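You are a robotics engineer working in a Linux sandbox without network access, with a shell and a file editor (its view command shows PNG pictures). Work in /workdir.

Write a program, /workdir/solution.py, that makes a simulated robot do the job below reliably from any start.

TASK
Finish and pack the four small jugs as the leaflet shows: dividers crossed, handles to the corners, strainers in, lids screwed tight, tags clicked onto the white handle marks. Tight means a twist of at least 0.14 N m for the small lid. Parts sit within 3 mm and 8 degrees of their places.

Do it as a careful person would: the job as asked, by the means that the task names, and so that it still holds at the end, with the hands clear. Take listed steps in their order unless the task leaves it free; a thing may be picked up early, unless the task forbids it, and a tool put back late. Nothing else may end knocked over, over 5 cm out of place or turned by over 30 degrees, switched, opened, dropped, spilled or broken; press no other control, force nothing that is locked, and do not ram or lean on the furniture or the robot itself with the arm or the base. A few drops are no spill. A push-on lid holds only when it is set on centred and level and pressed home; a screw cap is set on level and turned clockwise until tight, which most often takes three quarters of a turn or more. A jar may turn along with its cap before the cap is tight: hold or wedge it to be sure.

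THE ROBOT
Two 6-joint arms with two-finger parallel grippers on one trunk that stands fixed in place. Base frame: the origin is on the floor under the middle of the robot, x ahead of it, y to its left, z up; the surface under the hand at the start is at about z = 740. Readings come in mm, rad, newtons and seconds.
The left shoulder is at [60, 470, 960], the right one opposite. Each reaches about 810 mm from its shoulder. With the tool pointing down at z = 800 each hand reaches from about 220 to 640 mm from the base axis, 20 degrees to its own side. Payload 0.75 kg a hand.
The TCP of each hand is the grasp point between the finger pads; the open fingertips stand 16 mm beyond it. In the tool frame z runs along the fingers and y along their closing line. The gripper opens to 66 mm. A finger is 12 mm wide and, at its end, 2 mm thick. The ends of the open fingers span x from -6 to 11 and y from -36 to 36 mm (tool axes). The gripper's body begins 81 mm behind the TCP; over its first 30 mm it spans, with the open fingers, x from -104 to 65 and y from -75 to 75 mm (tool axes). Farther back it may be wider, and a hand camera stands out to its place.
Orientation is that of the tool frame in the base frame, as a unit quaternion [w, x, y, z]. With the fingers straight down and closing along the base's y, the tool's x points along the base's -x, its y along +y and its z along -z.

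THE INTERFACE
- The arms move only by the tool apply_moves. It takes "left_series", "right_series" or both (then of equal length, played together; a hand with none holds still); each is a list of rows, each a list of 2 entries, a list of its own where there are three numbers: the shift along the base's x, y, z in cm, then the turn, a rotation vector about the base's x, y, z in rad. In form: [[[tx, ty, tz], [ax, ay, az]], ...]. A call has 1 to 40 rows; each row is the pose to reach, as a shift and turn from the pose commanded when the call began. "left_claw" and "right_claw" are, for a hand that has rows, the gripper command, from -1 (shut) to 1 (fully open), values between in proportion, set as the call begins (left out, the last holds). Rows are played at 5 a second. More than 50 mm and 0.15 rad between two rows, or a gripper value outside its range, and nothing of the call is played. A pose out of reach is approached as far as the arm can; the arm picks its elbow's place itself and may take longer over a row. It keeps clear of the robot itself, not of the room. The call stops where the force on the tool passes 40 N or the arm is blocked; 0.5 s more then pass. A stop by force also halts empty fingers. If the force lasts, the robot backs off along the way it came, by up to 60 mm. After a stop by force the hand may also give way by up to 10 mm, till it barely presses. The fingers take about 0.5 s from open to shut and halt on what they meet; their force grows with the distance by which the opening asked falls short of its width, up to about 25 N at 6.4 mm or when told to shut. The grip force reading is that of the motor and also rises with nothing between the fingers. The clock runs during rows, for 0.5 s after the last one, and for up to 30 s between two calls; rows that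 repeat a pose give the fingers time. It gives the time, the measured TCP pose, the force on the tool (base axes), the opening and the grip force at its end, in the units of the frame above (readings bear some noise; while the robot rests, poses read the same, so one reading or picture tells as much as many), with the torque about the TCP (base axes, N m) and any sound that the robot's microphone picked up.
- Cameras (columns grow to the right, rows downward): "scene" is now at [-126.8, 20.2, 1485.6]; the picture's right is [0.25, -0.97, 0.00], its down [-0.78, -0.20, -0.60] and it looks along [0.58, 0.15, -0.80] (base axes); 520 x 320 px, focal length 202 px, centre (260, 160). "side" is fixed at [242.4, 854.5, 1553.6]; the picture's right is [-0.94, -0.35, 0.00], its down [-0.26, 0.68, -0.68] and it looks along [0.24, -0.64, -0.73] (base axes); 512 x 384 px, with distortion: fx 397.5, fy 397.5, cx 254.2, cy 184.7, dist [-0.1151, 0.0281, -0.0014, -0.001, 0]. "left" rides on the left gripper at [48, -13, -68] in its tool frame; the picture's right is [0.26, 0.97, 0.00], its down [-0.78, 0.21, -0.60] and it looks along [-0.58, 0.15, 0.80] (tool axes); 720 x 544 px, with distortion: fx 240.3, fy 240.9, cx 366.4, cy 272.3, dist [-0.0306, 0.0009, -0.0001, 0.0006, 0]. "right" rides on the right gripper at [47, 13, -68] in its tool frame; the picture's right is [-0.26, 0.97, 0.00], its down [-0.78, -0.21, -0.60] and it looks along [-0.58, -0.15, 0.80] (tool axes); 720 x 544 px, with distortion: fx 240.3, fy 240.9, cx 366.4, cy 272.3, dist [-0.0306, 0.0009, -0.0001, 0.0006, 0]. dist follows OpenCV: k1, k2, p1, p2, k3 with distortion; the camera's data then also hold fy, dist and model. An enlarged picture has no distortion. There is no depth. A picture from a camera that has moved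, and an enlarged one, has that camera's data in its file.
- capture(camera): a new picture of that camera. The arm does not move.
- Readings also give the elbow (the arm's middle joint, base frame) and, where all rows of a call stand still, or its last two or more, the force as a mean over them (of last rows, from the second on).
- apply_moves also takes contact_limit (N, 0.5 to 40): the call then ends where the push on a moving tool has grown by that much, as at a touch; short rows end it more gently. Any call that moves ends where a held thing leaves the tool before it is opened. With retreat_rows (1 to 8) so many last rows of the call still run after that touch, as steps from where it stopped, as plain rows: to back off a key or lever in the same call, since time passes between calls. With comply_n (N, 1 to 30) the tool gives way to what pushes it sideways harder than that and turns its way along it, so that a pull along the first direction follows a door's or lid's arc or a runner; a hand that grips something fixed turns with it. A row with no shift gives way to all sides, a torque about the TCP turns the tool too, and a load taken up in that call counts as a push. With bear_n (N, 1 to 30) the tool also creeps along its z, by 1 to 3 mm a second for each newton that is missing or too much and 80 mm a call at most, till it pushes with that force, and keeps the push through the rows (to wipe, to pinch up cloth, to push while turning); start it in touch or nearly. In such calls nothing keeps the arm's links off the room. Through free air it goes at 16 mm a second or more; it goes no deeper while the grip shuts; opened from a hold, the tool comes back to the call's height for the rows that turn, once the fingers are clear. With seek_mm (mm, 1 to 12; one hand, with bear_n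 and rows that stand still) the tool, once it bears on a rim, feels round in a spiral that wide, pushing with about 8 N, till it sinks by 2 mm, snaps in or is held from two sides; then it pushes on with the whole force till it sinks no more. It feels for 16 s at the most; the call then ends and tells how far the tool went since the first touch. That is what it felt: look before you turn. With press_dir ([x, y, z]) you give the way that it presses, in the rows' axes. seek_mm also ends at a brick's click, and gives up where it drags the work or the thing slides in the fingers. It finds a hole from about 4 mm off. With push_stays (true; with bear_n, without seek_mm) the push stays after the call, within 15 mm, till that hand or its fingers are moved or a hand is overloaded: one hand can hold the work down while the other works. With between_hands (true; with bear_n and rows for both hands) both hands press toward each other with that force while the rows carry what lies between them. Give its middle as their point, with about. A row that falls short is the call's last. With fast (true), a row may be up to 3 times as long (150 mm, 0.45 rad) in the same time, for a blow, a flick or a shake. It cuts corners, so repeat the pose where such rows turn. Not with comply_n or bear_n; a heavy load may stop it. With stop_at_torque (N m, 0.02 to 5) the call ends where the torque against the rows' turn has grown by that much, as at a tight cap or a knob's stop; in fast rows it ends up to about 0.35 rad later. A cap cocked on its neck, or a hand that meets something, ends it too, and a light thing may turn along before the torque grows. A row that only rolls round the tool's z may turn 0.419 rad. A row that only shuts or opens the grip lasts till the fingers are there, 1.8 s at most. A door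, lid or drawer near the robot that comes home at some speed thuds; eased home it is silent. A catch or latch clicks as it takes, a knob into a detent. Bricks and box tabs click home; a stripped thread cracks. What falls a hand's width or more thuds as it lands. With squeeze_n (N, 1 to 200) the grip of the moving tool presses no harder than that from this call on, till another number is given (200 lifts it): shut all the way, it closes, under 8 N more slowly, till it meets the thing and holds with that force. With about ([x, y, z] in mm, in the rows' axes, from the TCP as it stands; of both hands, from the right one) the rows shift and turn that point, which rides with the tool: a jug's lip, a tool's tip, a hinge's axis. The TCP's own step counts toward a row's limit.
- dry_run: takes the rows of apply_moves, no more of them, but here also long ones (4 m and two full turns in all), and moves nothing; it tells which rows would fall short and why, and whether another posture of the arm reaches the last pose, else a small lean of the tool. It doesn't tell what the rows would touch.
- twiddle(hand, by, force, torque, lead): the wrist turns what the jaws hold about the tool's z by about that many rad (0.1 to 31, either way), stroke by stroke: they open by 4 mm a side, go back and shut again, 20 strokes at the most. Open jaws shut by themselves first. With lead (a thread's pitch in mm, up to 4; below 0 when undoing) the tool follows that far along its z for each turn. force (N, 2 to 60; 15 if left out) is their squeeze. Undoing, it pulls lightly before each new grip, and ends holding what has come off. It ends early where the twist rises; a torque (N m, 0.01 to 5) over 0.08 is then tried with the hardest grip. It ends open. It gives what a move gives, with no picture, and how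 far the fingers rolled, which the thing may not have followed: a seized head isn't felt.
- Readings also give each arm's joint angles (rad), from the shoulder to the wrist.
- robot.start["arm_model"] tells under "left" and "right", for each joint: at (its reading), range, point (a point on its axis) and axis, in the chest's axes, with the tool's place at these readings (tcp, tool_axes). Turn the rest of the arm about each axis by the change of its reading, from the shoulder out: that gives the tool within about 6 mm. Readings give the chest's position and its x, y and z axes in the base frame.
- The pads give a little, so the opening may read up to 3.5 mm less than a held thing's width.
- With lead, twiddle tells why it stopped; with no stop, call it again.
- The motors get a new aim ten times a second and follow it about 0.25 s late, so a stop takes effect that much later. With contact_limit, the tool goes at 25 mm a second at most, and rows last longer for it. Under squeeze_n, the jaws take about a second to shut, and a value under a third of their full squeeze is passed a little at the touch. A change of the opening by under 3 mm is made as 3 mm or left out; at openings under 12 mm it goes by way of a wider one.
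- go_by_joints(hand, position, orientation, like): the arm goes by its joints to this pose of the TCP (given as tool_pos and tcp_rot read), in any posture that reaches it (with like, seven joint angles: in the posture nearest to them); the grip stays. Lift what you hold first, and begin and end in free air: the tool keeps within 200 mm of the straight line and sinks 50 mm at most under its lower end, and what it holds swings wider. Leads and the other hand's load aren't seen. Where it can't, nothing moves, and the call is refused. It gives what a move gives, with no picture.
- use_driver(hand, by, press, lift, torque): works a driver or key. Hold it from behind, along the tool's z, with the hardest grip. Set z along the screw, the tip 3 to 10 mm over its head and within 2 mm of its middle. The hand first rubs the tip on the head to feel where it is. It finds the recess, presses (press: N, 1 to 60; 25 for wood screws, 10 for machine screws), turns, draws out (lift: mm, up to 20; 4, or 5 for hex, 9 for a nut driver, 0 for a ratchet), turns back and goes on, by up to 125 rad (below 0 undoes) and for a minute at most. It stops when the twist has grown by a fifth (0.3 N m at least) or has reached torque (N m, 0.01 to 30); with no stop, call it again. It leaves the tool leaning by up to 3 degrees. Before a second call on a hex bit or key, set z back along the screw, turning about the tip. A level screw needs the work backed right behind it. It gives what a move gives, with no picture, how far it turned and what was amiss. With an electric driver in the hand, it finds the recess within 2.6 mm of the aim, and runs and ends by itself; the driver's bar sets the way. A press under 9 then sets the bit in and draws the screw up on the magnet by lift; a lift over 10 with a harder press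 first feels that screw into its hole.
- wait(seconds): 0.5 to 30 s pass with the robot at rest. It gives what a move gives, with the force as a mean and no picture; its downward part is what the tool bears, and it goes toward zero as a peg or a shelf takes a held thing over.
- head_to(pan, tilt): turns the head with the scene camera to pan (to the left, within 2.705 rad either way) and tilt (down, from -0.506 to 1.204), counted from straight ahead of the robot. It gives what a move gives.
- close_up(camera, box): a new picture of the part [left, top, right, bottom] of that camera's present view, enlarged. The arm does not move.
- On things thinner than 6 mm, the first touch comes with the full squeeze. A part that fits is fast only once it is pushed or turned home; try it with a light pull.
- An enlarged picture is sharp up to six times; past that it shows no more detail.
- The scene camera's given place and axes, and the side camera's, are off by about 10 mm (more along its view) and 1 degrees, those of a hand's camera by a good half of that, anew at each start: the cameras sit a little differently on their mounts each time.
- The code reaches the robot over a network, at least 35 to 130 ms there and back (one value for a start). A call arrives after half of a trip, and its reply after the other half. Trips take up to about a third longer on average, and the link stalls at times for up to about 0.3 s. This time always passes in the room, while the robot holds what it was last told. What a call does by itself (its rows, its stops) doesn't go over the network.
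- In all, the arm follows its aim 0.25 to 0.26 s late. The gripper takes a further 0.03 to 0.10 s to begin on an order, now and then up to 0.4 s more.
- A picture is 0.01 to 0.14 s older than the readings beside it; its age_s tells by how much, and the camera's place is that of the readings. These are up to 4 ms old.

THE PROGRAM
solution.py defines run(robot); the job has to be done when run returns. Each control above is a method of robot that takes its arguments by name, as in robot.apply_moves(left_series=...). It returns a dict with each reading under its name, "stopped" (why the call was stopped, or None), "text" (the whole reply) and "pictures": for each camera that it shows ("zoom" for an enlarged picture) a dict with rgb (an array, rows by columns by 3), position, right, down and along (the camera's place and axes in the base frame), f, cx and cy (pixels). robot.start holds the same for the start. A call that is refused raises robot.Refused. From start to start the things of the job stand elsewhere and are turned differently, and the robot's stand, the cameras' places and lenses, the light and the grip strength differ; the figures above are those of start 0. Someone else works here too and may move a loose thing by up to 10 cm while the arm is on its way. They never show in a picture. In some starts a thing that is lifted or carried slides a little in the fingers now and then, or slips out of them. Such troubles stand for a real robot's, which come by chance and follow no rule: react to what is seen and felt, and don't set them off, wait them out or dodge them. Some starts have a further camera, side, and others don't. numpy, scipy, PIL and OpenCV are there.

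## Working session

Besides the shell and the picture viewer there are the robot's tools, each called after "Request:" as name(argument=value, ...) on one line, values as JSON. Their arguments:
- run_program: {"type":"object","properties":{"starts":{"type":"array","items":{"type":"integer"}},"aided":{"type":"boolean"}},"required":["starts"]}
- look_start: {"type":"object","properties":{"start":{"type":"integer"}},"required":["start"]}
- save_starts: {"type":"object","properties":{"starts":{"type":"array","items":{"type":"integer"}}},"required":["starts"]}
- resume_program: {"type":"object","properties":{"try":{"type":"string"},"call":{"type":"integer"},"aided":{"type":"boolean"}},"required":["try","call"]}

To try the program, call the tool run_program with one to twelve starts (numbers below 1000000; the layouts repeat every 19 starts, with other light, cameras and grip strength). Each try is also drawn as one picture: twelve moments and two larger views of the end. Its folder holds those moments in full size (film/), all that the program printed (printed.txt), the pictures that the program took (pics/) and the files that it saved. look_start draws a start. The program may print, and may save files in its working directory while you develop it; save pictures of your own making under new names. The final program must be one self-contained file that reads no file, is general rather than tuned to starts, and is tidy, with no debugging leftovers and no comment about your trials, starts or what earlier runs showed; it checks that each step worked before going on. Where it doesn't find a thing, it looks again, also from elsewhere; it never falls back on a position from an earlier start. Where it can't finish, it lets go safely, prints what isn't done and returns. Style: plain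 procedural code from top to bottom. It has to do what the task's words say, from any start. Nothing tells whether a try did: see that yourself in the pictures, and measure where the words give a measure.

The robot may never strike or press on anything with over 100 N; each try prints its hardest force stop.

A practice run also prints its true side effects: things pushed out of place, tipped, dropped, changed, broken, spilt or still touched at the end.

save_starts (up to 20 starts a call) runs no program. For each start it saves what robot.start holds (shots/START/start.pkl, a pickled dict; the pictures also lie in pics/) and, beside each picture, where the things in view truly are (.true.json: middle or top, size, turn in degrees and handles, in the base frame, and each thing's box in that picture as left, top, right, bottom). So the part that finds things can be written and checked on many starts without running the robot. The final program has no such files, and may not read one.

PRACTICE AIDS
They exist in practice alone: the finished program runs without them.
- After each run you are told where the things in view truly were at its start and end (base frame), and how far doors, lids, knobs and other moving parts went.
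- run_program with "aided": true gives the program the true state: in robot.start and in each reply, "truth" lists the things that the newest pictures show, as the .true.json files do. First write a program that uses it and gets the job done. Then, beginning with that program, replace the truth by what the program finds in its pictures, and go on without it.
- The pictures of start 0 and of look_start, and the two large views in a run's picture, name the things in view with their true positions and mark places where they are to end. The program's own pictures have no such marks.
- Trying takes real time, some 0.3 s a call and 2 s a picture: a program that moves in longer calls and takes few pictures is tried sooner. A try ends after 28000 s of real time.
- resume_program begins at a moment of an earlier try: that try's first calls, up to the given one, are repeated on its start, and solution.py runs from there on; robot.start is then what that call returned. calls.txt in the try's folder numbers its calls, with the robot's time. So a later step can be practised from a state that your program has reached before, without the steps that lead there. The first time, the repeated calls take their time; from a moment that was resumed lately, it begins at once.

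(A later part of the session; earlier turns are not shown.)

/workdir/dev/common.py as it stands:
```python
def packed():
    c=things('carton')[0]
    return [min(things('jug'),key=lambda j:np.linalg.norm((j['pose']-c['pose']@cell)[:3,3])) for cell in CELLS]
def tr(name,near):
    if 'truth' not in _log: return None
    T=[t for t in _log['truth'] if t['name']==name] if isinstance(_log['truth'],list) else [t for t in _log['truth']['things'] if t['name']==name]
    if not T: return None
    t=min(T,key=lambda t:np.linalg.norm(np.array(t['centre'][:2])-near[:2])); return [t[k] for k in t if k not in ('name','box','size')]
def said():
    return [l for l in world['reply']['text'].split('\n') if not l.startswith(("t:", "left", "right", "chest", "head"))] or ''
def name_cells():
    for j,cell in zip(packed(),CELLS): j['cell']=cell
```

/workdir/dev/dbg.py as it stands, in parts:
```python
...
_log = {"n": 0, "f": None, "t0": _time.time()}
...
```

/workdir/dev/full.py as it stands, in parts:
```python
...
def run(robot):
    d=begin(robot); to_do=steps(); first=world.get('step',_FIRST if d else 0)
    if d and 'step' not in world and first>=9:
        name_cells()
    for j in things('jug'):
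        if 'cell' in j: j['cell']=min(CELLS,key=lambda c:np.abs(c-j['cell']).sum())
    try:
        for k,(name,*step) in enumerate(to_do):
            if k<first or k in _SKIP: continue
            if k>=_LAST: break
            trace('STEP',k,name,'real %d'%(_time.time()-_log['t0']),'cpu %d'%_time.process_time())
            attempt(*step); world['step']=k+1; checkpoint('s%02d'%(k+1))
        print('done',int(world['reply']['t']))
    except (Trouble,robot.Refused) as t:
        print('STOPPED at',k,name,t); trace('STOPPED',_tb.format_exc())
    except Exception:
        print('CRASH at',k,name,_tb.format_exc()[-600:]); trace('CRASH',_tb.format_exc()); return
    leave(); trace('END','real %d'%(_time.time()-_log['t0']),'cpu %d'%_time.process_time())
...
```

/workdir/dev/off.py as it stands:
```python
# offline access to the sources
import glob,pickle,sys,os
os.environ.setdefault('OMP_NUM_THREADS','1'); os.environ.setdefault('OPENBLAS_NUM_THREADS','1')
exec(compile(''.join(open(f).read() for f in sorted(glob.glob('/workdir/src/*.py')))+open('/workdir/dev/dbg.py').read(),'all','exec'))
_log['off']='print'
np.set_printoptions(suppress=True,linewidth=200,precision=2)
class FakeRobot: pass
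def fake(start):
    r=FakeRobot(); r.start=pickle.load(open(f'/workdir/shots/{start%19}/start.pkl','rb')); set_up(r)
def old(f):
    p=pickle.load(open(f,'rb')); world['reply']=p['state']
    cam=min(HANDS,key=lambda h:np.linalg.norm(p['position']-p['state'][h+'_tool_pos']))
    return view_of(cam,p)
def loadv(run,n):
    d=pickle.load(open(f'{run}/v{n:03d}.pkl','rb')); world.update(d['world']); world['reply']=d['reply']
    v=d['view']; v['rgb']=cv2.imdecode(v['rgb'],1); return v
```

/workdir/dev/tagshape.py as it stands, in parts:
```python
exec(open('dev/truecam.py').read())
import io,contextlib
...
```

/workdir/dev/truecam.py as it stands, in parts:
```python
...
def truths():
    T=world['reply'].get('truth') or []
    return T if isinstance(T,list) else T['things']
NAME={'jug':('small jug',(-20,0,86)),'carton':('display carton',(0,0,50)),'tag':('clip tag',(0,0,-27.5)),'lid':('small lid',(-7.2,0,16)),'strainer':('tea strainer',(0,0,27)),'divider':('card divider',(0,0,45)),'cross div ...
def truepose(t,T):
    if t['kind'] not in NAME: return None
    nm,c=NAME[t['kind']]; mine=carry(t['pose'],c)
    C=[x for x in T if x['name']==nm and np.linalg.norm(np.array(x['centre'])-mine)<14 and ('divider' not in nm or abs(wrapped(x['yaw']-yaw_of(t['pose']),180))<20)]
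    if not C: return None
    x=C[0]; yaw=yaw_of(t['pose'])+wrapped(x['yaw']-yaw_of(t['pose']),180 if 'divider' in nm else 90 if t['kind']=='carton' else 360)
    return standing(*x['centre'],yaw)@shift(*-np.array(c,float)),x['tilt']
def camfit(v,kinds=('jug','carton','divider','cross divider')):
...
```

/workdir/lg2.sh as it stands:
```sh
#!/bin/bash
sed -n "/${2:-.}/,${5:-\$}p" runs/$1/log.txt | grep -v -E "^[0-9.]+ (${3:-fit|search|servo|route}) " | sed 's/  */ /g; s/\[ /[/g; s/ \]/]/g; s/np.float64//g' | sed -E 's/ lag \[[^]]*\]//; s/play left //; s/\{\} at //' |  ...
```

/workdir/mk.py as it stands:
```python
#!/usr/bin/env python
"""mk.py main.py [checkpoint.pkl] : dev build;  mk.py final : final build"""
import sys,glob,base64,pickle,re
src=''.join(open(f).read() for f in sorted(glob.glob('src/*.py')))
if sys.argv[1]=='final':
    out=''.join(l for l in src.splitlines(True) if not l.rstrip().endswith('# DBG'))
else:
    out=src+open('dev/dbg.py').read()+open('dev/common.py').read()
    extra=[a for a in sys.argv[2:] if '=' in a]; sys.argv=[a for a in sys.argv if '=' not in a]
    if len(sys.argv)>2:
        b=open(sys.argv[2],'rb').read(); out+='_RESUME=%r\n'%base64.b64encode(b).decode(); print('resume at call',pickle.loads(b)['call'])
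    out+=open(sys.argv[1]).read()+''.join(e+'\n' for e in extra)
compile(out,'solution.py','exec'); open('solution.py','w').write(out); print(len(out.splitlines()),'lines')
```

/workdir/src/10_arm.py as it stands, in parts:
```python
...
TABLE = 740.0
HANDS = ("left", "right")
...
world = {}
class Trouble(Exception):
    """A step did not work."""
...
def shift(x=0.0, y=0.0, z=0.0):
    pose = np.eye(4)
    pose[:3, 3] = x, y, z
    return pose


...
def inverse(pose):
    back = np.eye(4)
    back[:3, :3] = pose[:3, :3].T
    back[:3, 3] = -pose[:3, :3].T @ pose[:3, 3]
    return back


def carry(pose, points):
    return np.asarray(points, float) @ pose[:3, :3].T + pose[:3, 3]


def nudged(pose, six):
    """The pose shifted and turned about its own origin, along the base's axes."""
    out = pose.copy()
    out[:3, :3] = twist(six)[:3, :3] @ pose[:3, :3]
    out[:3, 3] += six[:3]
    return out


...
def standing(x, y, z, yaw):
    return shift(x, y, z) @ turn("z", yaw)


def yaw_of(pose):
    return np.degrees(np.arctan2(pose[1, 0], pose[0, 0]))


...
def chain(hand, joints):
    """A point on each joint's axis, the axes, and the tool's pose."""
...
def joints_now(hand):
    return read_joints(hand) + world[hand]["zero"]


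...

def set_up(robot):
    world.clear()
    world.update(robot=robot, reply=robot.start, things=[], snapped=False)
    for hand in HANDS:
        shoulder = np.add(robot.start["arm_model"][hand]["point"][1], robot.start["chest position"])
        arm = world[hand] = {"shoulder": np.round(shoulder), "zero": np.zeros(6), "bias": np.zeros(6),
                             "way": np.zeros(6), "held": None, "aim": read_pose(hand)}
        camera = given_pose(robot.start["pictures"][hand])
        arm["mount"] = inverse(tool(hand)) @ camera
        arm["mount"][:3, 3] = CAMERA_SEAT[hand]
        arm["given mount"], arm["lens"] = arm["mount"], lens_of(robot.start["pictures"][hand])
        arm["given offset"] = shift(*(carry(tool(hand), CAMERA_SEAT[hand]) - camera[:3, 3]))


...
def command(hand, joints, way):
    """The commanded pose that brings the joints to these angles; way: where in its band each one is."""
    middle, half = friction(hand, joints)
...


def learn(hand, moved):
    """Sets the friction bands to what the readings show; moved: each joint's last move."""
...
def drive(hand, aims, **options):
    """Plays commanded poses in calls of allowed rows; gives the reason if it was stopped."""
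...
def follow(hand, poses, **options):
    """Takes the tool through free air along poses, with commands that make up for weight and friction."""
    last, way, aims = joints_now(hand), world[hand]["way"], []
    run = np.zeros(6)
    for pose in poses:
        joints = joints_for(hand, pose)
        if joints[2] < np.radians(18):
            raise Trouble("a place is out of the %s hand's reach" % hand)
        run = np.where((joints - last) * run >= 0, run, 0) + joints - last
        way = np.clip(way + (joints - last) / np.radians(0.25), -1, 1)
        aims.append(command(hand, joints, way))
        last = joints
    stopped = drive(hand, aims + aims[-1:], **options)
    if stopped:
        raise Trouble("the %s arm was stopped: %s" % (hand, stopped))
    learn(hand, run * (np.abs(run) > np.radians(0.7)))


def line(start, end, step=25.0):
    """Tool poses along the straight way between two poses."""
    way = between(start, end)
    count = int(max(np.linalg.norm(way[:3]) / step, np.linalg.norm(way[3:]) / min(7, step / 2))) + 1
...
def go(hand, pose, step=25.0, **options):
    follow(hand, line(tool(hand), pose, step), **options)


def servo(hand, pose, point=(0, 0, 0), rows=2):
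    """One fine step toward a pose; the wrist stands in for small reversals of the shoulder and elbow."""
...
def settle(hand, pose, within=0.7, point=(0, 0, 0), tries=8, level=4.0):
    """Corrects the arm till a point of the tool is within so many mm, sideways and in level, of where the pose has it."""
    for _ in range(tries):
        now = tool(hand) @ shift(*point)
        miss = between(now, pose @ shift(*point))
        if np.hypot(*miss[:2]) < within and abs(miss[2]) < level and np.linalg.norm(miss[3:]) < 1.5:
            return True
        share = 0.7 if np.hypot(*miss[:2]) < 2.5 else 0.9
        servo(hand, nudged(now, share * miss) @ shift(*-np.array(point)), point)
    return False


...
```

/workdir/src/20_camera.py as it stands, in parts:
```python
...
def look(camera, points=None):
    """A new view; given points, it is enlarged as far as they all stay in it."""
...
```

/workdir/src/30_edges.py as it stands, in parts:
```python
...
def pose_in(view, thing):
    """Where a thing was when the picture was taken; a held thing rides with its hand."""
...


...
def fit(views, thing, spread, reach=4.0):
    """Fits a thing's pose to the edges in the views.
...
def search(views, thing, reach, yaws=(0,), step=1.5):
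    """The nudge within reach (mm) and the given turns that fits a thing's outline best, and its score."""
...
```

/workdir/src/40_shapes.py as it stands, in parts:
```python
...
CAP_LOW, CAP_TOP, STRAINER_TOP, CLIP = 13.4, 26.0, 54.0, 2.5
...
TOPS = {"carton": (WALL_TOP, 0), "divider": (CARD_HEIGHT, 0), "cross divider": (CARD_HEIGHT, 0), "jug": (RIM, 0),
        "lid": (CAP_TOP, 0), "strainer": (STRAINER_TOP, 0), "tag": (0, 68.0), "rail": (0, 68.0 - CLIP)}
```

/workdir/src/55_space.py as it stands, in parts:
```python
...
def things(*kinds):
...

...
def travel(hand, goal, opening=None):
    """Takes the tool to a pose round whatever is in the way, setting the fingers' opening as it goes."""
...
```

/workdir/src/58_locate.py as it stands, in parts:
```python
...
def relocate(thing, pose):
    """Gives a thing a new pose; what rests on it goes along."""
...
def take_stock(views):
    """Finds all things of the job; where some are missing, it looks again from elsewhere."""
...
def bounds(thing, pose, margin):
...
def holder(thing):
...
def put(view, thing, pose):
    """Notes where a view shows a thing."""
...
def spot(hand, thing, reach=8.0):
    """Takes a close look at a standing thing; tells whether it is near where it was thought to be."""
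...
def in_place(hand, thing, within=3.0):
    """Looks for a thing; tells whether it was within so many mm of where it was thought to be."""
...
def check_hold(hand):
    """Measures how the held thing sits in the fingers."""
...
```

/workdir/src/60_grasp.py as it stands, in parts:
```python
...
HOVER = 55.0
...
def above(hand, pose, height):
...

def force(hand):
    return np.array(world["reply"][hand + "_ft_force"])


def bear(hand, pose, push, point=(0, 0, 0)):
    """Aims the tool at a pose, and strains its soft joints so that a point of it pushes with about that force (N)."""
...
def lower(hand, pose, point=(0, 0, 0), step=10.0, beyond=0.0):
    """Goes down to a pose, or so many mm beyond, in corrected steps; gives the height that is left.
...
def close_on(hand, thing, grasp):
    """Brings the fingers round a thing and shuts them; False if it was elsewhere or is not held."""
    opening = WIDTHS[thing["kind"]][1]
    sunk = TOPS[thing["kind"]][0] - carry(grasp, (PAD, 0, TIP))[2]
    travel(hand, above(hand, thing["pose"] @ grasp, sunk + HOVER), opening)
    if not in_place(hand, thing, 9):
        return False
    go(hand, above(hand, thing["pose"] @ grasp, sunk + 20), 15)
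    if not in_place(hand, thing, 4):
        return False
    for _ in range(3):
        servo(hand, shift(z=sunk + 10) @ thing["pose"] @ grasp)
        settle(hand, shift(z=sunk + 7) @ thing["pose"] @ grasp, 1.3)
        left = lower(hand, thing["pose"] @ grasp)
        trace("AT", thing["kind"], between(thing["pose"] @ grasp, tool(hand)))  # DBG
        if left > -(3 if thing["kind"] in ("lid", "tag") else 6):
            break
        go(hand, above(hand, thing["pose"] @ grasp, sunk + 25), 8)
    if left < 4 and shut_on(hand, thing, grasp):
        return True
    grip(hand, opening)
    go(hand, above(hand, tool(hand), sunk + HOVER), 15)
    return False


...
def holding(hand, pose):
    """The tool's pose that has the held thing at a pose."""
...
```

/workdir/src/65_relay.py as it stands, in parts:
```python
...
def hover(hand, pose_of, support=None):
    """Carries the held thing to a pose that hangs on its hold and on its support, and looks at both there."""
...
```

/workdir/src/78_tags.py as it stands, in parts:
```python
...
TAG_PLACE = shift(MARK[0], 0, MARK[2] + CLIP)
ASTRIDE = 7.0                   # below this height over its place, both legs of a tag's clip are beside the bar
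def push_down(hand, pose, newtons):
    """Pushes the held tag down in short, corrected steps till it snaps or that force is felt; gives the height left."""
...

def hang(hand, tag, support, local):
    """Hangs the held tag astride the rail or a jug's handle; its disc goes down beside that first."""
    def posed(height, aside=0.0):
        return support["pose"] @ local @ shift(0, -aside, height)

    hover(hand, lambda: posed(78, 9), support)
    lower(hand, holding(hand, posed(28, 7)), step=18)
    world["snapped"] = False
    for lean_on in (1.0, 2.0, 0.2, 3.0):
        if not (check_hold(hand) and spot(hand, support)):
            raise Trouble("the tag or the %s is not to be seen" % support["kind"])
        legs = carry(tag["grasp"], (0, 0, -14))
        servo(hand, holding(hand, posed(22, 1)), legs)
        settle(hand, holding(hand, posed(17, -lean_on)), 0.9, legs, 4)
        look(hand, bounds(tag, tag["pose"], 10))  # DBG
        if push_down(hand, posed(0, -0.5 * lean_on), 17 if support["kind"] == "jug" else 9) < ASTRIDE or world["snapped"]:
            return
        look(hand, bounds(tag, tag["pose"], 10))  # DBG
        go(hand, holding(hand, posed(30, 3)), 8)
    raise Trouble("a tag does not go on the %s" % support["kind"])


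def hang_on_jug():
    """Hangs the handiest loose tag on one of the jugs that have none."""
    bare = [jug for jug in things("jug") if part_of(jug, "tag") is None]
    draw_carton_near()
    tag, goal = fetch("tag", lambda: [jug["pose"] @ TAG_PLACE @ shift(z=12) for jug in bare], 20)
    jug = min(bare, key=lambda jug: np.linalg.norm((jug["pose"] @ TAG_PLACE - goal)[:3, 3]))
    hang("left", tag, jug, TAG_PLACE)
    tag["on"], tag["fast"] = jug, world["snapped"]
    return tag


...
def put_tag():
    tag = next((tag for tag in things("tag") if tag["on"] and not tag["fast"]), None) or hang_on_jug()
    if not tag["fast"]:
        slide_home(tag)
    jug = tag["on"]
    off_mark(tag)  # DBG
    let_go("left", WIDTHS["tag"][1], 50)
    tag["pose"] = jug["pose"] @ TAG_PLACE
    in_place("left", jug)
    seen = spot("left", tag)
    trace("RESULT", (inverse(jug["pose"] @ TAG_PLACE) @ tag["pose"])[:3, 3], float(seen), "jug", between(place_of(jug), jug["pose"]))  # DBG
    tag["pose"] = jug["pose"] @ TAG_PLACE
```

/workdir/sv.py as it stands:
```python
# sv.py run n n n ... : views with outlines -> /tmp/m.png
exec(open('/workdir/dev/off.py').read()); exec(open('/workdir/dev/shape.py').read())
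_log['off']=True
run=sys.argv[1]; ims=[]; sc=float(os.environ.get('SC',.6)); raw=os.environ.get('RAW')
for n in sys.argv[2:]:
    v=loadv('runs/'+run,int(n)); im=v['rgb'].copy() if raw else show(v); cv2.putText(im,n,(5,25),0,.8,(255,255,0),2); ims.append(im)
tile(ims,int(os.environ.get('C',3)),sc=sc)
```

```bash
cd /workdir && ./lg2.sh 039_start0 'STEP 17' 'search|route' 200 | sed -n 41,75p; RAW= SC=0.62 python sv.py 039_start0 161 162 163 165 166 167
```

```text
1052.7 3 [392.55 276.78 952.7] F [-0.7, 0.5, 9.1] M [0.2, 0.07, 0.02] gap 18.90 24.80 
1052.7 servo miss [0.05 1.24 -3.02 0.06 0.39 -0.13] asked [0.38 1.25 1.48 -0.39 -2.91 0.57] got [0.08 0.92 1.32 -0.05 -2.81 -0.02] way [1. 1. 1. -1. -1. 1.]
1053.7 2 [393.28 277. 952.71] F [-3.2, 1.4, 14.0] M [0.23, -0.02, 0.03] gap 18.90 25.10 
1053.7 servo miss [-0.67 1.02 -3.03 0.5 0.41 -0.05] asked [0.3 0.33 0.17 -0.33 -0.1 0.59] got [0.33 -0.02 0.07 -0.63 -0.26 0.71] way [1. 1. 1. -1. -1. 1.]
1054.4 1 [394.59 277.08 953.1] F [-1.5, 0.3, 12.5] M [0.23, 0.08, -0.03] gap 18.90 24.40 
1054.4 view 165 left
1054.4 fit tag [165] [-1.57 0.55 1.13 2.66 -0.46 1.55] sd [0.62 0.33 0.49 1.42 1.33 1.28] found 75/89
1054.4 fit tag [165] [-0.41 0.16 0.31 0.87 0.21 0.22] sd [0.59 0.32 0.46 1.4 1.3 1.19] found 75/89
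1054.4 hold tag pose [389.98 281.33 951.28] -47.79 tilt 2.83 found 0.84
1054.4 view 166 left
1054.4 fit jug [166] [1.69 -0.31 0.64 -0.04 0.12 0.84] sd [0.37 0.44 0.47 0.13 0.12 0.28] found 58/92
1054.4 fit jug [166] [-1.23 -0.27 0.66 -0.07 0.12 -0.83] sd [0.37 0.42 0.44 0.12 0.13 0.25] found 65/92
1054.4 fit jug [166] [-0.35 0. 0.23 -0.06 0.09 0.11] sd [0.33 0.41 0.44 0.12 0.12 0.25] found 67/92
1054.4 match jug [431.08 246.33 747.03] -50.29 0.13 by [1.77 -0.27 0.66 -0.07 0.12 -0.83] found 0.71 0.73
1056.4 3 [402.19 278.07 952.52] F [-6.4, 2.3, 19.9] M [0.24, -0.01, -0.05] gap 18.60 25.10 
1056.4 servo miss [-1.31 3.55 -9.26 0.84 1.44 0.11] asked [3.25 1.48 0.57 -5.96 -1.73 8.8] got [2.9 0.32 0.38 -6.08 -2.06 8.65] way [1. 1. 1. -1. -1. 1.]
1057.5 3 [403.33 278.66 952.25] F [-15.7, 5.3, 32.5] M [0.28, -0.1, 0.0] gap 18.40 24.60 
1057.5 servo miss [-0.95 3.87 -12.53 1.23 1.26 0.43] asked [0.6 1.55 0.5 -0.12 -0.49 0.66] got [0.49 0.12 -0. -0.95 -0.12 1.31] way [1. 1. 1. -1. -1. 1.]
1058.6 3 [405.64 277.92 953.87] F [-1.0, -0.4, 2.8] M [-0.06, -0.09, 0.03] gap 18.20 25.20 ['stops so far: 1, the hardest at 40 N', 'stopped in row 3 (left hand): the force on the tool passed its limi
1058.6 TROUBLE the left arm was stopped: stopped in row 3 (left hand): the force on the tool passed its limit at 40 N (the readings are from after the stop); the commanded pose is now the measured one
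1062.0 9 [406.98 278.47 1032.41] F [1.3, 0.2, -4.1] M [-0.13, -0.18, 0.04] gap 18.20 25.30 ['stops so far: 1, the hardest at 40 N']
1064.0 play right 2 [255.54 -440.47 1030.05] F [0.6, 1.1, -1.8] M [-0.08, 0.15, -0.04] gap 66.00 0.00 ['stops so far: 1, the hardest at 40 N']
1065.8 6 [394.14 275.9 1000.8] F [0.3, 1.0, 2.7] M [0.04, 0.2, -0.01] gap 18.20 25.50 ['stops so far: 1, the hardest at 40 N']
1065.8 view 167 left
1065.8 fit tag [167] [0.18 -0.48 -0.36 0.13 -1.14 0.77] sd [0.69 0.44 0.53 1.74 1.56 1.49] found 66/84
1065.8 fit tag [167] [0.03 -0.02 -0.04 -0.24 -0.24 0.27] sd [0.69 0.44 0.53 1.75 1.57 1.47] found 67/84
1065.8 hold tag pose [390.08 280.01 998.25] -49.53 tilt 1.53 found 0.80
1065.8 view 168 left
1065.8 fit jug [168] [7.39 -1.17 -0.2 0.07 0.01 3.3] sd [0.22 0.28 0.49 0.1 0.1 0.32] found 71/112
1065.8 fit jug [168] [-0.06 0.31 -0.28 0.02 -0. -1.19] sd [0.21 0.26 0.49 0.09 0.09 0.2] found 97/122
1065.8 fit jug [168] [0.02 -0.01 -0.13 0.02 0. -0.06] sd [0.21 0.25 0.48 0.09 0.09 0.2] found 99/121
1065.8 match jug [438.52 245.14 746.75] -51.48 0.02 by [7.44 -1.19 -0.28 0.02 -0. -1.19] found 0.80 0.82
1068.2 5 [404.58 275.15 998.9] F [-6.2, 1.5, -3.4] M [0.05, -0.2, 0.02] gap 18.20 25.20 ['stops so far: 1, the hardest at 40 N']
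1068.2 view 169 left
1068.2 fit tag [169] [0.03 0.01 -0.03 -0.21 -0.09 -0.08] sd [0.66 0.45 0.54 1.77 1.53 1.46] found 66/84
```

View /tmp/m.png

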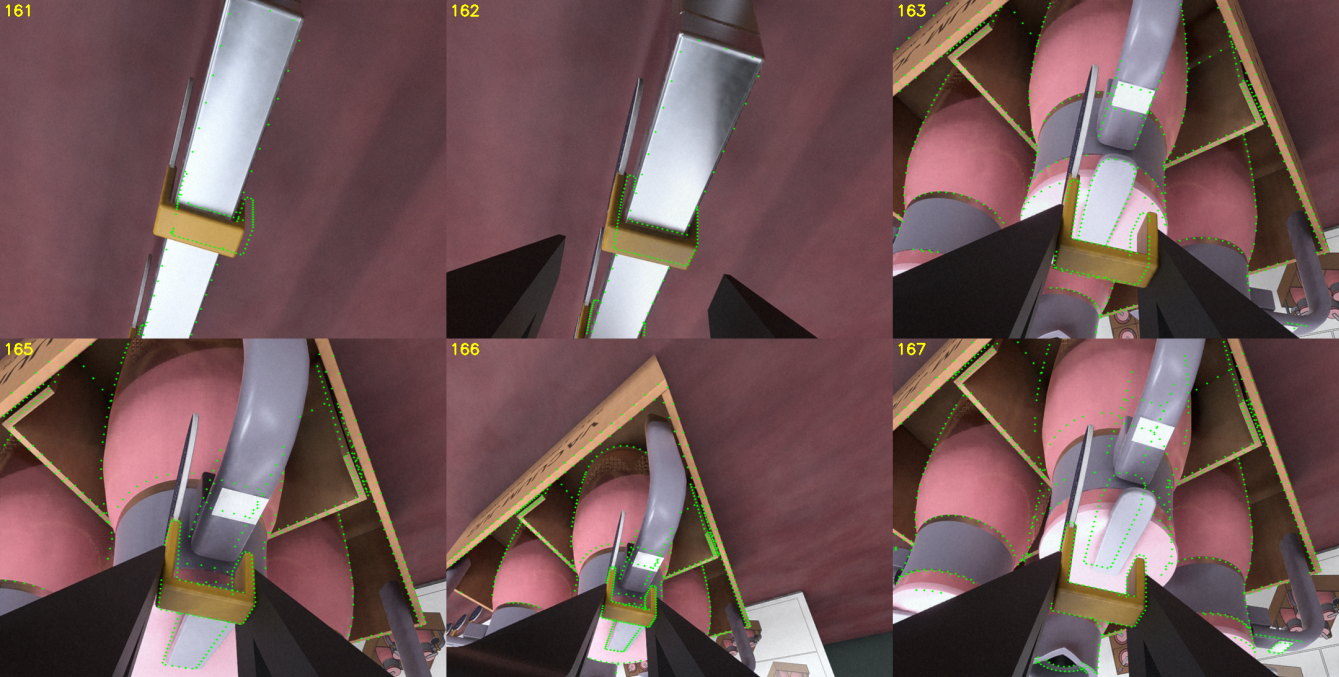

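```bash
cd /workdir && cat > dev/tagcheck.py <<'EOF'
exec(open('dev/truecam.py').read())
import io,contextlib
run=sys.argv[1]
for n in map(int,sys.argv[2:]):
    v=loadv('runs/%s'%run,n); T=truths(); tag=world['left']['held']; tt=truepose(tag,T)
    t=[x for x in T if x['name']=='clip tag' and x['centre'][2]>850]; print(n,t and {k:t[0][k] for k in t[0] if k!='box'})
    with contextlib.redirect_stdout(io.StringIO()): x,sd=camfit(v)
    Ct=nudged(v['pose'],x); tool_true=Ct@inverse(world['left']['mount'])
    g0=tag['grasp'].copy()
    for k in range(2): nud,_,f=fit([v],tag,(2,2,2,3,3,3),3.5); put(v,tag,nudged(pose_in(v,tag),nud))
    print('  cam err',x.round(1),'prior grasp',g0[:3,3],'fit grasp',tag['grasp'][:3,3],'true grasp',(inverse(tool_true)@tt[0])[:3,3] if tt else None, 'found',round(f,2))
EOF
python dev/tagcheck.py 039_start0 163 165 167 169; python dev/tagcheck.py 038_start0 163 165 167 169;  python dev/tagcheck.py 036_start0 120 121 122 124 125
```

```text
163 {'name': 'clip tag', 'centre': [383.0, 290.0, 967.0], 'size': [36.0, 21.0, 55.0], 'yaw': -49.0, 'tilt': 1, 'foot_top_z': [940.0, 995.0]}
  cam err [ 0.4 -0.4 -3.1  0.3 -0.2  0.2] prior grasp [ 1.71 -0.01  6.83] fit grasp [4.97 0.4  1.95] true grasp [ 3.72 -0.31  2.  ] found 0.67
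165 {'name': 'clip tag', 'centre': [394.0, 281.0, 920.0], 'size': [36.0, 21.0, 55.0], 'yaw': -47.0, 'tilt': 3, 'foot_top_z': [892.0, 948.0]}
  cam err [-0.4  4.6 -7.3 -1.4 -0.7  0.2] prior grasp [4.97 0.4  1.95] fit grasp [ 6.31 -0.52 -0.02] true grasp [ 0.47 -0.32 -0.13] found 0.84
167 {'name': 'clip tag', 'centre': [394.0, 278.0, 967.0], 'size': [36.0, 21.0, 55.0], 'yaw': -50.0, 'tilt': 3, 'foot_top_z': [939.0, 996.0]}
  cam err [ 0.1 -1.1 -1.9  0.4 -0.   0.5] prior grasp [ 6.31 -0.52 -0.02] fit grasp [ 5.94 -0.68  0.52] true grasp [3.17 0.88 3.14] found 0.8
169 {'name': 'clip tag', 'centre': [404.0, 278.0, 965.0], 'size': [36.0, 21.0, 55.0], 'yaw': -51.0, 'tilt': 2, 'foot_top_z': [937.0, 993.0]}
  cam err [ 0.2 -1.  -2.2  0.5 -0.1  0.4] prior grasp [ 5.94 -0.68  0.52] fit grasp [ 5.95 -0.64  0.56] true grasp [3.82 1.19 2.78] found 0.8
163 {'name': 'clip tag', 'centre': [380.0, 290.0, 968.0], 'size': [36.0, 21.0, 55.0], 'yaw': -50.0, 'tilt': 1, 'foot_top_z': [940.0, 996.0]}
  cam err [ 0.3 -0.4 -2.9  0.3 -0.2  0.2] prior grasp [-1.6  -0.01  8.34] fit grasp [-1.61  0.26  6.82] true grasp [-0.05 -0.24  2.61] found 0.4
165 {'name': 'clip tag', 'centre': [387.0, 285.0, 920.0], 'size': [36.0, 21.0, 55.0], 'yaw': -49.0, 'tilt': 1, 'foot_top_z': [892.0, 948.0]}
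  cam err [ 1.5 -1.1 -2.5  0.3  0.3  0.5] prior grasp [-2.35  0.5   7.47] fit grasp [ 0.75 -0.01  3.76] true grasp [ 1.07 -0.26  2.32] found 0.91
167 {'name': 'clip tag', 'centre': [393.0, 290.0, 910.0], 'size': [36.0, 21.0, 55.0], 'yaw': -48.0, 'tilt': 2, 'foot_top_z': [882.0, 938.0]}
  cam err [ 1.2 -0.8 -3.2  0.3  0.2  0.4] prior grasp [-1.86  0.78  7.39] fit grasp [ 0.79 -0.02  3.74] true grasp [ 2.25 -0.58  2.11] found 0.96
169 {'name': 'clip tag', 'centre': [388.0, 290.0, 916.0], 'size': [36.0, 21.0, 55.0], 'yaw': -48.0, 'tilt': 4, 'foot_top_z': [887.0, 945.0]}
  cam err [-1.7 -4.1 -3.4  1.  -0.4  1.1] prior grasp [-1.86  0.78  7.39] fit grasp [ 1.69 -0.01  2.53] true grasp [2.86 2.31 1.75] found 0.76
120 {'name': 'clip tag', 'centre': [396.0, 97.0, 919.0], 'size': [36.0, 21.0, 55.0], 'yaw': 44.0, 'tilt': 3, 'foot_top_z': [890.0, 947.0]}
  cam err [ 2.8  0.4 -3.8  0.1 -0.3  0.9] prior grasp [2.48 0.82 4.23] fit grasp [4.39 0.03 1.45] true grasp [ 4.82 -0.26  0.92] found 0.94
121 {'name': 'clip tag', 'centre': [396.0, 97.0, 919.0], 'size': [36.0, 21.0, 55.0], 'yaw': 44.0, 'tilt': 3, 'foot_top_z': [890.0, 947.0]}
  cam err [ 2.8  0.1 -3.7  0.1 -0.3  0.9] prior grasp [2.6  0.84 4.04] fit grasp [4.29 0.06 1.64] true grasp [ 4.79 -0.21  1.03] found 0.89
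122 {'name': 'clip tag', 'centre': [392.0, 102.0, 908.0], 'size': [36.0, 21.0, 55.0], 'yaw': 44.0, 'tilt': 3, 'foot_top_z': [880.0, 937.0]}
  cam err [ 3.1  0.1 -3.9  0.2 -0.3  0.9] prior grasp [2.6  0.84 4.04] fit grasp [ 4.48 -0.05  1.43] true grasp [4.99 0.22 1.39] found 0.91
124 {'name': 'clip tag', 'centre': [395.0, 99.0, 920.0], 'size': [36.0, 21.0, 55.0], 'yaw': 43.0, 'tilt': 3, 'foot_top_z': [892.0, 948.0]}
  cam err [ 2.8 -0.2 -4.4  0.3 -0.4  0.9] prior grasp [2.6  0.84 4.04] fit grasp [ 4.4  -0.01  1.47] true grasp [4.71 0.06 0.89] found 0.91
125 {'name': 'clip tag', 'centre': [395.0, 99.0, 920.0], 'size': [36.0, 21.0, 55.0], 'yaw': 43.0, 'tilt': 3, 'foot_top_z': [892.0, 948.0]}
  cam err [ 2.9 -0.2 -4.2  0.2 -0.4  0.9] prior grasp [2.54 0.83 4.16] fit grasp [3.96 0.2  2.09] true grasp [4.71 0.17 0.98] found 0.93
```

```bash
cd /workdir && ls runs/012_start0 | head -30 | tr '\n' ' '; cat > dev/stock.py <<'EOF'
exec(open('dev/off.py').read())
import time
run=sys.argv[1]; _log['off']=True
vs=[loadv('runs/'+run,n) for n in range(1,16)]
d=pickle.load(open('runs/%s/cp_stock.pkl'%run,'rb')); world.update(d['world']); world['reply']=d['reply']
for v in vs:
    h=v['camera']; v['tools'][h]=chain(h,v['joints']+world[h]['zero'])[2]; v['pose']=v['tools'][h]@world[h]['mount']
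world['things']=[]; t=time.time()
take_stock(vs); print(time.time()-t)
for t in world['things']: print(t['kind'],t['pose'][:3,3].round(1),round(yaw_of(t['pose']),1),'dz %.1f'%(t['pose'][2,3]-TABLE-TOPS[t['kind']][1]))
EOF
python dev/stock.py 012_start0; python dev/stock.py 012_start10
```

```text
calls.txt cp_stock.pkl film film.png log.txt pics printed.txt solution.py v001.pkl v002.pkl v003.pkl v004.pkl v005.pkl v006.pkl v007.pkl v008.pkl v009.pkl v010.pkl v011.pkl v012.pkl v013.pkl v014.pkl v015.pkl 40.708146810531616
carton [487.7 192.3 742.6] -1.0 dz 2.6
divider [531.4 -94.2 742.8] -90.4 dz 2.8
cross divider [615.3 -76.6 742.8] -99.1 dz 2.8
jug [654.5 577.  741.2] -10.4 dz 1.2
jug [404.3 410.3 741.4] -2.0 dz 1.4
jug [585.9 422.2 741.2] 18.7 dz 1.2
jug [375.8 530.9 740.9] -5.2 dz 0.9
lid [314.1 -49.8 739.2] 30.7 dz -0.8
lid [314.8  39.1 738.6] 36.5 dz -1.4
lid [ 313.  -137.9  741.3] 42.1 dz 1.3
lid [ 311.5 -273.5  743.5] 33.4 dz 3.5
strainer [403.6 -59.6 741.1] -0.0 dz 1.1
strainer [402.1  24.8 739.9] -0.0 dz -0.1
strainer [ 407.5 -133.5  741.6] 0.0 dz 1.6
strainer [ 509.9 -262.2  743.1] 0.0 dz 3.1
rail [455.9 -97.1 807.7] -90.5 dz 2.2
tag [455.7 -70.6 808.1] -91.4 dz 0.1
tag [ 456.9 -124.8  810.2] -91.5 dz 2.2
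tag [456.2 -16.3 808.4] -92.2 dz 0.4
tag [ 456.1 -179.   810.2] -90.8 dz 2.2
42.14399456977844
carton [499.5 202.8 740. ] 4.2 dz 0.0
divider [ 521.7 -124.5  739.8] -88.9 dz -0.2
cross divider [ 621.1 -124.1  739.6] -92.8 dz -0.4
jug [573.7 437.4 740.3] 1.0 dz 0.3
jug [614.9 577.1 740.9] 4.7 dz 0.9
jug [402.  559.6 740.8] 5.8 dz 0.8
jug [405.2 416.4 740.4] 170.9 dz 0.4
lid [317.1 -50.9 740.1] 31.6 dz 0.1
lid [ 316.4 -138.8  739.7] 43.2 dz -0.3
lid [ 315.5 -226.4  739.5] 35.9 dz -0.5
lid [318.   36.7 740.4] 37.0 dz 0.4
strainer [403.7   5.8 740.1] -0.0 dz 0.1
strainer [409.7 -60.4 739.7] -0.0 dz -0.3
strainer [ 409.4 -203.6  739.4] 0.0 dz -0.6
strainer [ 401.1 -131.1  739.9] 0.0 dz -0.1
rail [459.6 -97.8 804.8] -90.5 dz -0.7
tag [459.2 -18.5 807.6] -91.8 dz -0.4
tag [458.6 -72.4 806.7] -90.5 dz -1.3
tag [ 460.6 -126.5  808.4] -90.9 dz 0.4
tag [ 457.9 -180.4  807.7] -89.4 dz -0.3
```

```bash
cd /workdir && for r in 035 036; do grep -E "view|AT tag" runs/${r}_start0/log.txt | head -4 | tr '\n' ';'; echo; done; cat > dev/t1.py <<'EOF'
exec(open('dev/off.py').read()); _log['off']=True
for run,ns in (('039',(161,162)),('038',(161,162)),('036',(116,117))):
    vs=[]
    for n in ns:
        v=loadv('runs/%s_start0'%run,n); vs.append(v)
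        tag=min(things('tag'),key=lambda t:-t['pose'][1,3]); rail=things('rail')[0]
        for z0 in (808,812,816):
            tag['pose']=standing(457,-17.5,z0,-90.5)
            relocate(tag,nudged(tag['pose'],search([v],tag,6,(0,),1.0)[0]))
            for k in range(2):
                nud,inf,f=fit([v],tag,(3,3,3,.15,.15,3),2.5); tag['pose']=nudged(tag['pose'],nud)
            print(run,n,z0,tag['pose'][:3,3],round(yaw_of(tag['pose']),1),round(f,2),np.sqrt(np.diag(np.linalg.inv(inf+np.diag(np.array((3,3,3,.15,.15,3.))**-2))))[:3])
        rail['pose']=tag['pose']@shift(80,0,-CLIP)
        nud,inf,f=fit([v],rail,(3,3,4,.15,.15,2),2.5); print('   rail',nudged(rail['pose'],nud)[:3,3]+(0,0,CLIP),round(f,2),np.sqrt(np.diag(np.linalg.inv(inf+np.diag(np.array((3,3,4,.15,.15,3.))**-2))))[:3])
    tag['pose']=standing(457,-17.5,811,-90.5)
    for k in range(2):
        nud,inf,f=fit(vs,tag,(3,3,3,.15,.15,3),2.5); tag['pose']=nudged(tag['pose'],nud)
    print('  both',tag['pose'][:3,3],round(f,2))
EOF
python dev/t1.py
```

```text
640.5 view 116 left;642.1 view 117 left;647.0 AT tag [-0.98  1.58  0.09  0.33  0.23 -0.13];655.8 view 118 left;
640.5 view 116 left;642.1 view 117 left;647.3 AT tag [ 0.87 -0.55 -0.86  0.31  0.18 -0.15];656.3 view 118 left;
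039 161 808 [455.16 -16.65 809.09] -90.7 0.78 [0.09 1.18 1.99]
039 161 812 [455.14 -15.29 811.37] -90.5 0.77 [0.09 1.08 1.85]
039 161 816 [455.12 -13.57 814.29] -90.3 0.72 [0.09 1.23 2.1 ]
   rail [455.56 -94.76 811.12] 1.0 [0.48 0.35 1.46]
039 162 808 [455.38 -18.86 807.97] -91.2 0.76 [0.14 1.87 1.88]
039 162 812 [455.19 -15.61 811.2 ] -90.6 0.71 [0.12 1.38 1.41]
039 162 816 [455.02 -12.33 814.45] -89.8 0.65 [0.14 1.97 1.97]
   rail [455.9  -95.3  809.64] 1.0 [0.39 0.44 1.15]
  both [455.15 -15.14 811.65] 0.76
038 161 808 [455.24 -16.18 809.81] -90.6 0.83 [0.09 0.99 1.67]
038 161 812 [455.21 -14.95 811.87] -90.4 0.8 [0.09 1.09 1.86]
038 161 816 [455.2  -13.61 814.16] -90.3 0.76 [0.09 1.15 1.96]
   rail [455.46 -94.74 811.35] 0.86 [0.48 0.36 1.47]
038 162 808 [455.55 -17.97 808.2 ] -90.8 0.74 [0.16 1.71 1.87]
038 162 812 [455.34 -15.17 811.21] -90.3 0.75 [0.14 1.41 1.56]
038 162 816 [455.09 -11.74 814.95] -89.7 0.64 [0.16 1.83 1.99]
   rail [456.   -94.99 809.68] 1.0 [0.42 0.44 1.25]
  both [455.28 -15.35 811.07] 0.7
036 116 808 [455.3  -16.63 809.46] -90.6 0.81 [0.09 1.13 1.79]
036 116 812 [455.29 -15.26 811.63] -90.5 0.78 [0.09 1.17 1.88]
036 116 816 [455.28 -13.49 814.45] -90.3 0.73 [0.1  1.35 2.15]
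   rail [455.7  -95.11 811.3 ] 0.93 [0.53 0.39 1.53]
036 117 808 [455.37 -18.5  808.08] -90.8 0.79 [0.15 1.65 1.85]
036 117 812 [455.13 -15.22 811.69] -90.2 0.73 [0.14 1.48 1.67]
036 117 816 [454.93 -12.34 814.9 ] -89.8 0.68 [0.16 1.81 2.01]
   rail [455.77 -95.23 809.96] 1.0 [0.43 0.44 1.28]
  both [455.26 -16.36 810.07] 0.71
```

```bash
cd /workdir && for r in 016 028 038; do grep -E "PICK|match (lid|strainer|jug)" runs/${r}_start0/log.txt | sed 's/  */ /g; s/\[ /[/g' | awk '/PICK/{printf "\n%s %s: ", $3,$4; n=0; next} n<2{printf "%s %s %s %s | ", $3,$4,$5,$6; n++}'; done
```

```text
left jug: jug [403.98 410.4 741.1 | jug [404.07 410.6 741.45] | 
left jug: jug [585.62 422.07 741.17] | jug [585.48 421.96 741.62] | 
left jug: jug [375.76 530.72 740.59] | jug [375.64 531.24 740.46] | 
left jug: jug [654.39 576.76 740.93] | jug [654.28 576.87 740.89] | 
right strainer: strainer [407.6 -133.7 740.22] | strainer [407.62 -133.68 740.56] | 
left strainer: strainer [363.84 1.22 740.75] | strainer [363.88 1.28 741.98] | 
right strainer: strainer [509.62 -262.9 741.26] | strainer [509.49 -262.65 741.8 | 
left strainer: strainer [365.82 1.29 741. | strainer [365.43 1.39 742.12] | 
left lid: lid [313.24 -48.55 741.4 | lid [313.61 -48.43 742.19] | 
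right lid: lid [314. 40. 740.] | lid [296.88 95.83 739.38] | 
right lid: lid [296.03 97.29 738.51] | lid [296.11 97.16 738.17] | 
left lid: lid [305.48 1.25 741.53] | lid [305.18 1.14 742.17] | 
right lid: lid [313.1 -138.01 740.05] | lid [312.95 -137.85 739.99] | 
left lid: lid [302.27 1.33 741.15] | lid [302.25 1.46 741.95] | 
right lid: lid [312. -275.4 740.75] | lid [311.46 -275.29 740.67] | 
left lid: lid [313.14 -48.52 741.52] | lid [313.32 -48.35 742.29] | 
left lid: lid [538.32 241.12 907.73] | lid [538.07 241.07 907.71] | 
left jug: jug [533.89 248.09 746.74] | jug [533.99 247.67 746.81] | 
right lid: lid [314. 40. 740.] | lid [296.88 95.87 739.47] | 
right lid: lid [296.27 97.41 738.6 | lid [296.12 97.32 738.18] | 
left lid: lid [305.22 5.11 741.79] | lid [305.1 5.13 742.36] | 
left lid: lid [429.22 140.04 907.94] | lid [429.27 140.04 907.87] | 
right lid: lid [313.01 -137.81 740.17] | lid [312.77 -137.9 739.94] | 
left lid: lid [304.64 1.4 742. | lid [304.56 1.34 742.27] | 
left lid: lid [427.98 247.73 907.82] | lid [427.8 247.64 907.77] | 
left tag: jug [429.43 246.53 746.31] | jug [429.28 247.02 746.03] | 
```

```bash
cd /workdir && python - <<'EOF'
p='src/60_grasp.py'; s=open(p).read()
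s=s.replace('''    travel(hand, above(hand, thing["pose"] @ grasp, sunk + HOVER), opening)
    if not in_place(hand, thing, 9):
        return False
    go(hand, above(hand, thing["pose"] @ grasp, sunk + 20), 15)
    if not in_place(hand, thing, 4):
        return False
''','''    loose, level = thing["on"] is None and not holder(thing), TABLE + TOPS[thing["kind"]][1]
    if loose and thing["kind"] == "tag":    # too small to show its height: it goes by the last thing taken
        relocate(thing, shift(z=level + world[hand]["level"] - thing["pose"][2, 3]) @ thing["pose"])
    travel(hand, above(hand, thing["pose"] @ grasp, sunk + HOVER), opening)
    if not in_place(hand, thing, 9):
        return False
    go(hand, above(hand, thing["pose"] @ grasp, sunk + 20), 15)
    if not in_place(hand, thing, 4):
        return False
    if loose:
        world[hand]["level"] = thing["pose"][2, 3] - level
''')
s=s.replace('''def force(hand):
    return np.array(world["reply"][hand + "_ft_force"])


''','')
open(p,'w').write(s)
p='src/10_arm.py'; s=open(p).read()
s=s.replace('''"way": np.zeros(6), "held": None,''','''"way": np.zeros(6), "level": 0.0, "held": None,''')
s=s.replace('''def set_up(robot):''','''def force(hand):
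    return np.array(world["reply"][hand + "_ft_force"])


def set_up(robot):''')
s=s.replace('''        if np.hypot(*miss[:2]) < within and abs(miss[2]) < level and np.linalg.norm(miss[3:]) < 1.5:
            return True
''','''        if np.hypot(*miss[:2]) < within and abs(miss[2]) < level and np.linalg.norm(miss[3:]) < 1.5:
            return True
        if force(hand)[2] > 12:
            break
''')
s=s.replace('''        raise Trouble("the %s arm was stopped: %s" % (hand, stopped))
    learn(hand, joints_now(hand) - joints)
''','''        raise Trouble("the %s arm was stopped: %s" % (hand, stopped))
    if force(hand)[2] > 27:
        arm["way"], arm["bias"] = np.zeros(6), np.zeros(6)
        drive(hand, [command(hand, joints_now(hand), arm["way"])])
        raise Trouble("the %s hand presses on something" % hand)
    learn(hand, joints_now(hand) - joints)
''')
open(p,'w').write(s)
p='src/78_tags.py'; s=open(p).read()
a=s.index('def hang(hand'); b=s.index('def hang_on_jug')
s=s[:a]+'''def hang(hand, tag, support, local):
    """Hangs the held tag astride the rail or a jug's handle; its disc goes down beside that first, clear of the lid."""
    on_jug = support["kind"] == "jug"

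    def posed(height, aside):
        return support["pose"] @ local @ shift(-max(0, aside) * on_jug, -aside, height)

    hover(hand, lambda: posed(78, 9), support)
    world["snapped"] = False
    for lean_on in (1.0, 2.0, 0.2, 3.0):
        if lower(hand, holding(hand, posed(28, 7)), step=18) > 6:
            break
        if not (check_hold(hand) and spot(hand, support)):
            raise Trouble("the tag or the %s is not to be seen" % support["kind"])
        legs = carry(tag["grasp"], (0, 0, -14))
        servo(hand, holding(hand, posed(22, 1)), legs)
        settle(hand, holding(hand, posed(17, -lean_on)), 0.9, legs, 4)
        look(hand, bounds(tag, tag["pose"], 10))  # DBG
        if push_down(hand, posed(0, -0.5 * lean_on), 17 if on_jug else 9) < ASTRIDE or world["snapped"]:
            return
        look(hand, bounds(tag, tag["pose"], 10))  # DBG
        go(hand, holding(hand, posed(30, 4)), 8)
    raise Trouble("a tag does not go on the %s" % support["kind"])


'''+s[b:]
open(p,'w').write(s)
p='dev/full.py'; s=open(p).read()
s=s.replace("    for j in things('jug'):\n","    for h in HANDS: world[h].setdefault('level',2.3*(h=='left'))\n    for j in things('jug'):\n")
open(p,'w').write(s)
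EOF
cat >> dev/common.py <<'EOF'
def true_tag(tag):
    T=_log.get('truth'); T=T if isinstance(T,list) or not T else T['things']
    j=tag['on'] and tr('small jug',carry(tag['on']['pose'],(-20,0,0)))
    t=tr('clip tag',tag['pose'][:3,3])
    if j and t: return (inverse(standing(*j[0],j[1])@shift(20,0,-86)@TAG_PLACE)@standing(*t[0],t[1])@shift(0,1.2,27.5))[:3,3],t[1]-j[1],t[2],j[2]
EOF
sed -i 's/float(seen), "jug", between(place_of(jug), jug\["pose"\]))  # DBG/float(seen), "jug", between(place_of(jug), jug["pose"]), "TRUE", true_tag(tag))  # DBG/' src/78_tags.py
python mk.py dev/full.py runs/038_start0/cp_s17.pkl '_SKIP=(20,)' '_LAST=21'
```

```text
resume at call 739
2237 lines
```

Request:
resume_program(try="038_start0", call=739, aided=true)

```text
start 0: the program ran to its end; ended at 1328 s after 276 calls; force stops 0; side effects: fin tag is still touched; picture: runs/040_start0/film.png
truly, at the start (base frame, mm): display carton middle [489.0, 194.0, 790.0], turned -90.0 degrees; card divider middle [535.0, -90.0, 785.0], turned -90.0 degrees; card divider middle [618.0, -72.0, 785.0], turned -99.0 degrees; small jug middle [383.0, 412.0, 826.0], turned -2.0 degrees; tea strainer middle [404.0, 26.0, 767.0], turned -86.0 degrees; small jug middle [353.0, 533.0, 826.0], turned -5.0 degrees; tea strainer middle [407.0, -57.0, 767.0], turned -103.0 degrees; small jug middle [566.0, 418.0, 826.0], turned 19.0 degrees; tea strainer middle [412.0, -131.0, 767.0], turned -92.0 degrees; small jug middle [632.0, 583.0, 826.0], turned -9.0 degrees; tea strainer middle [515.0, -258.0, 767.0], turned -88.0 degrees; small lid middle [311.0, 36.0, 756.0], turned 38.0 degrees; clip tag middle [460.0, -14.0, 780.0], turned -90.0 degrees; small lid middle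 [311.0, -52.0, 756.0], turned 32.0 degrees; clip tag middle [460.0, -68.0, 780.0], turned -90.0 degrees; small lid middle [312.0, -141.0, 756.0], turned 43.0 degrees
truly, at the end (base frame, mm): display carton middle [485.0, 194.0, 790.0], turned -91.0 degrees; card divider middle [486.0, 192.0, 789.0], turned -91.0 degrees; card divider middle [486.0, 193.0, 789.0], turned -1.0 degrees; small jug middle [550.0, 121.0, 830.0], turned 135.0 degrees; tea strainer middle [537.0, 136.0, 876.0], turned -158.0 degrees; small jug middle [417.0, 134.0, 830.0], turned 39.0 degrees; small jug middle [553.0, 262.0, 830.0], turned -134.0 degrees; small jug middle [419.0, 263.0, 830.0], turned -48.0 degrees; small lid middle [427.0, 142.0, 920.0], turned 39.0 degrees; clip tag middle [398.0, 287.0, 889.0], turned -49.0 degrees; small lid middle [544.0, 252.0, 920.0], turned -134.0 degrees; clip tag middle [392.0, 114.0, 889.0], turned 36.0 degrees; small lid middle [427.0, 253.0, 920.0], turned -48.0 degrees; clip tag middle [427.0, -40.0, 841.0], turned -89.0 degrees; small lid middle [311.0, -277.0, 756.0], turned 32.0 degrees; clip tag middle [460.0, -176.0, 780.0], turned -90.0 degrees
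Trouble: a tag does not go on the jug
Trouble: a tag does not go on the rail
Trouble: the left hand could not take a tag
Trouble: the left hand could not take a tag
STOPPED at 19 tag 3 three tries have failed
Trouble: a tag does not go on the rail
```

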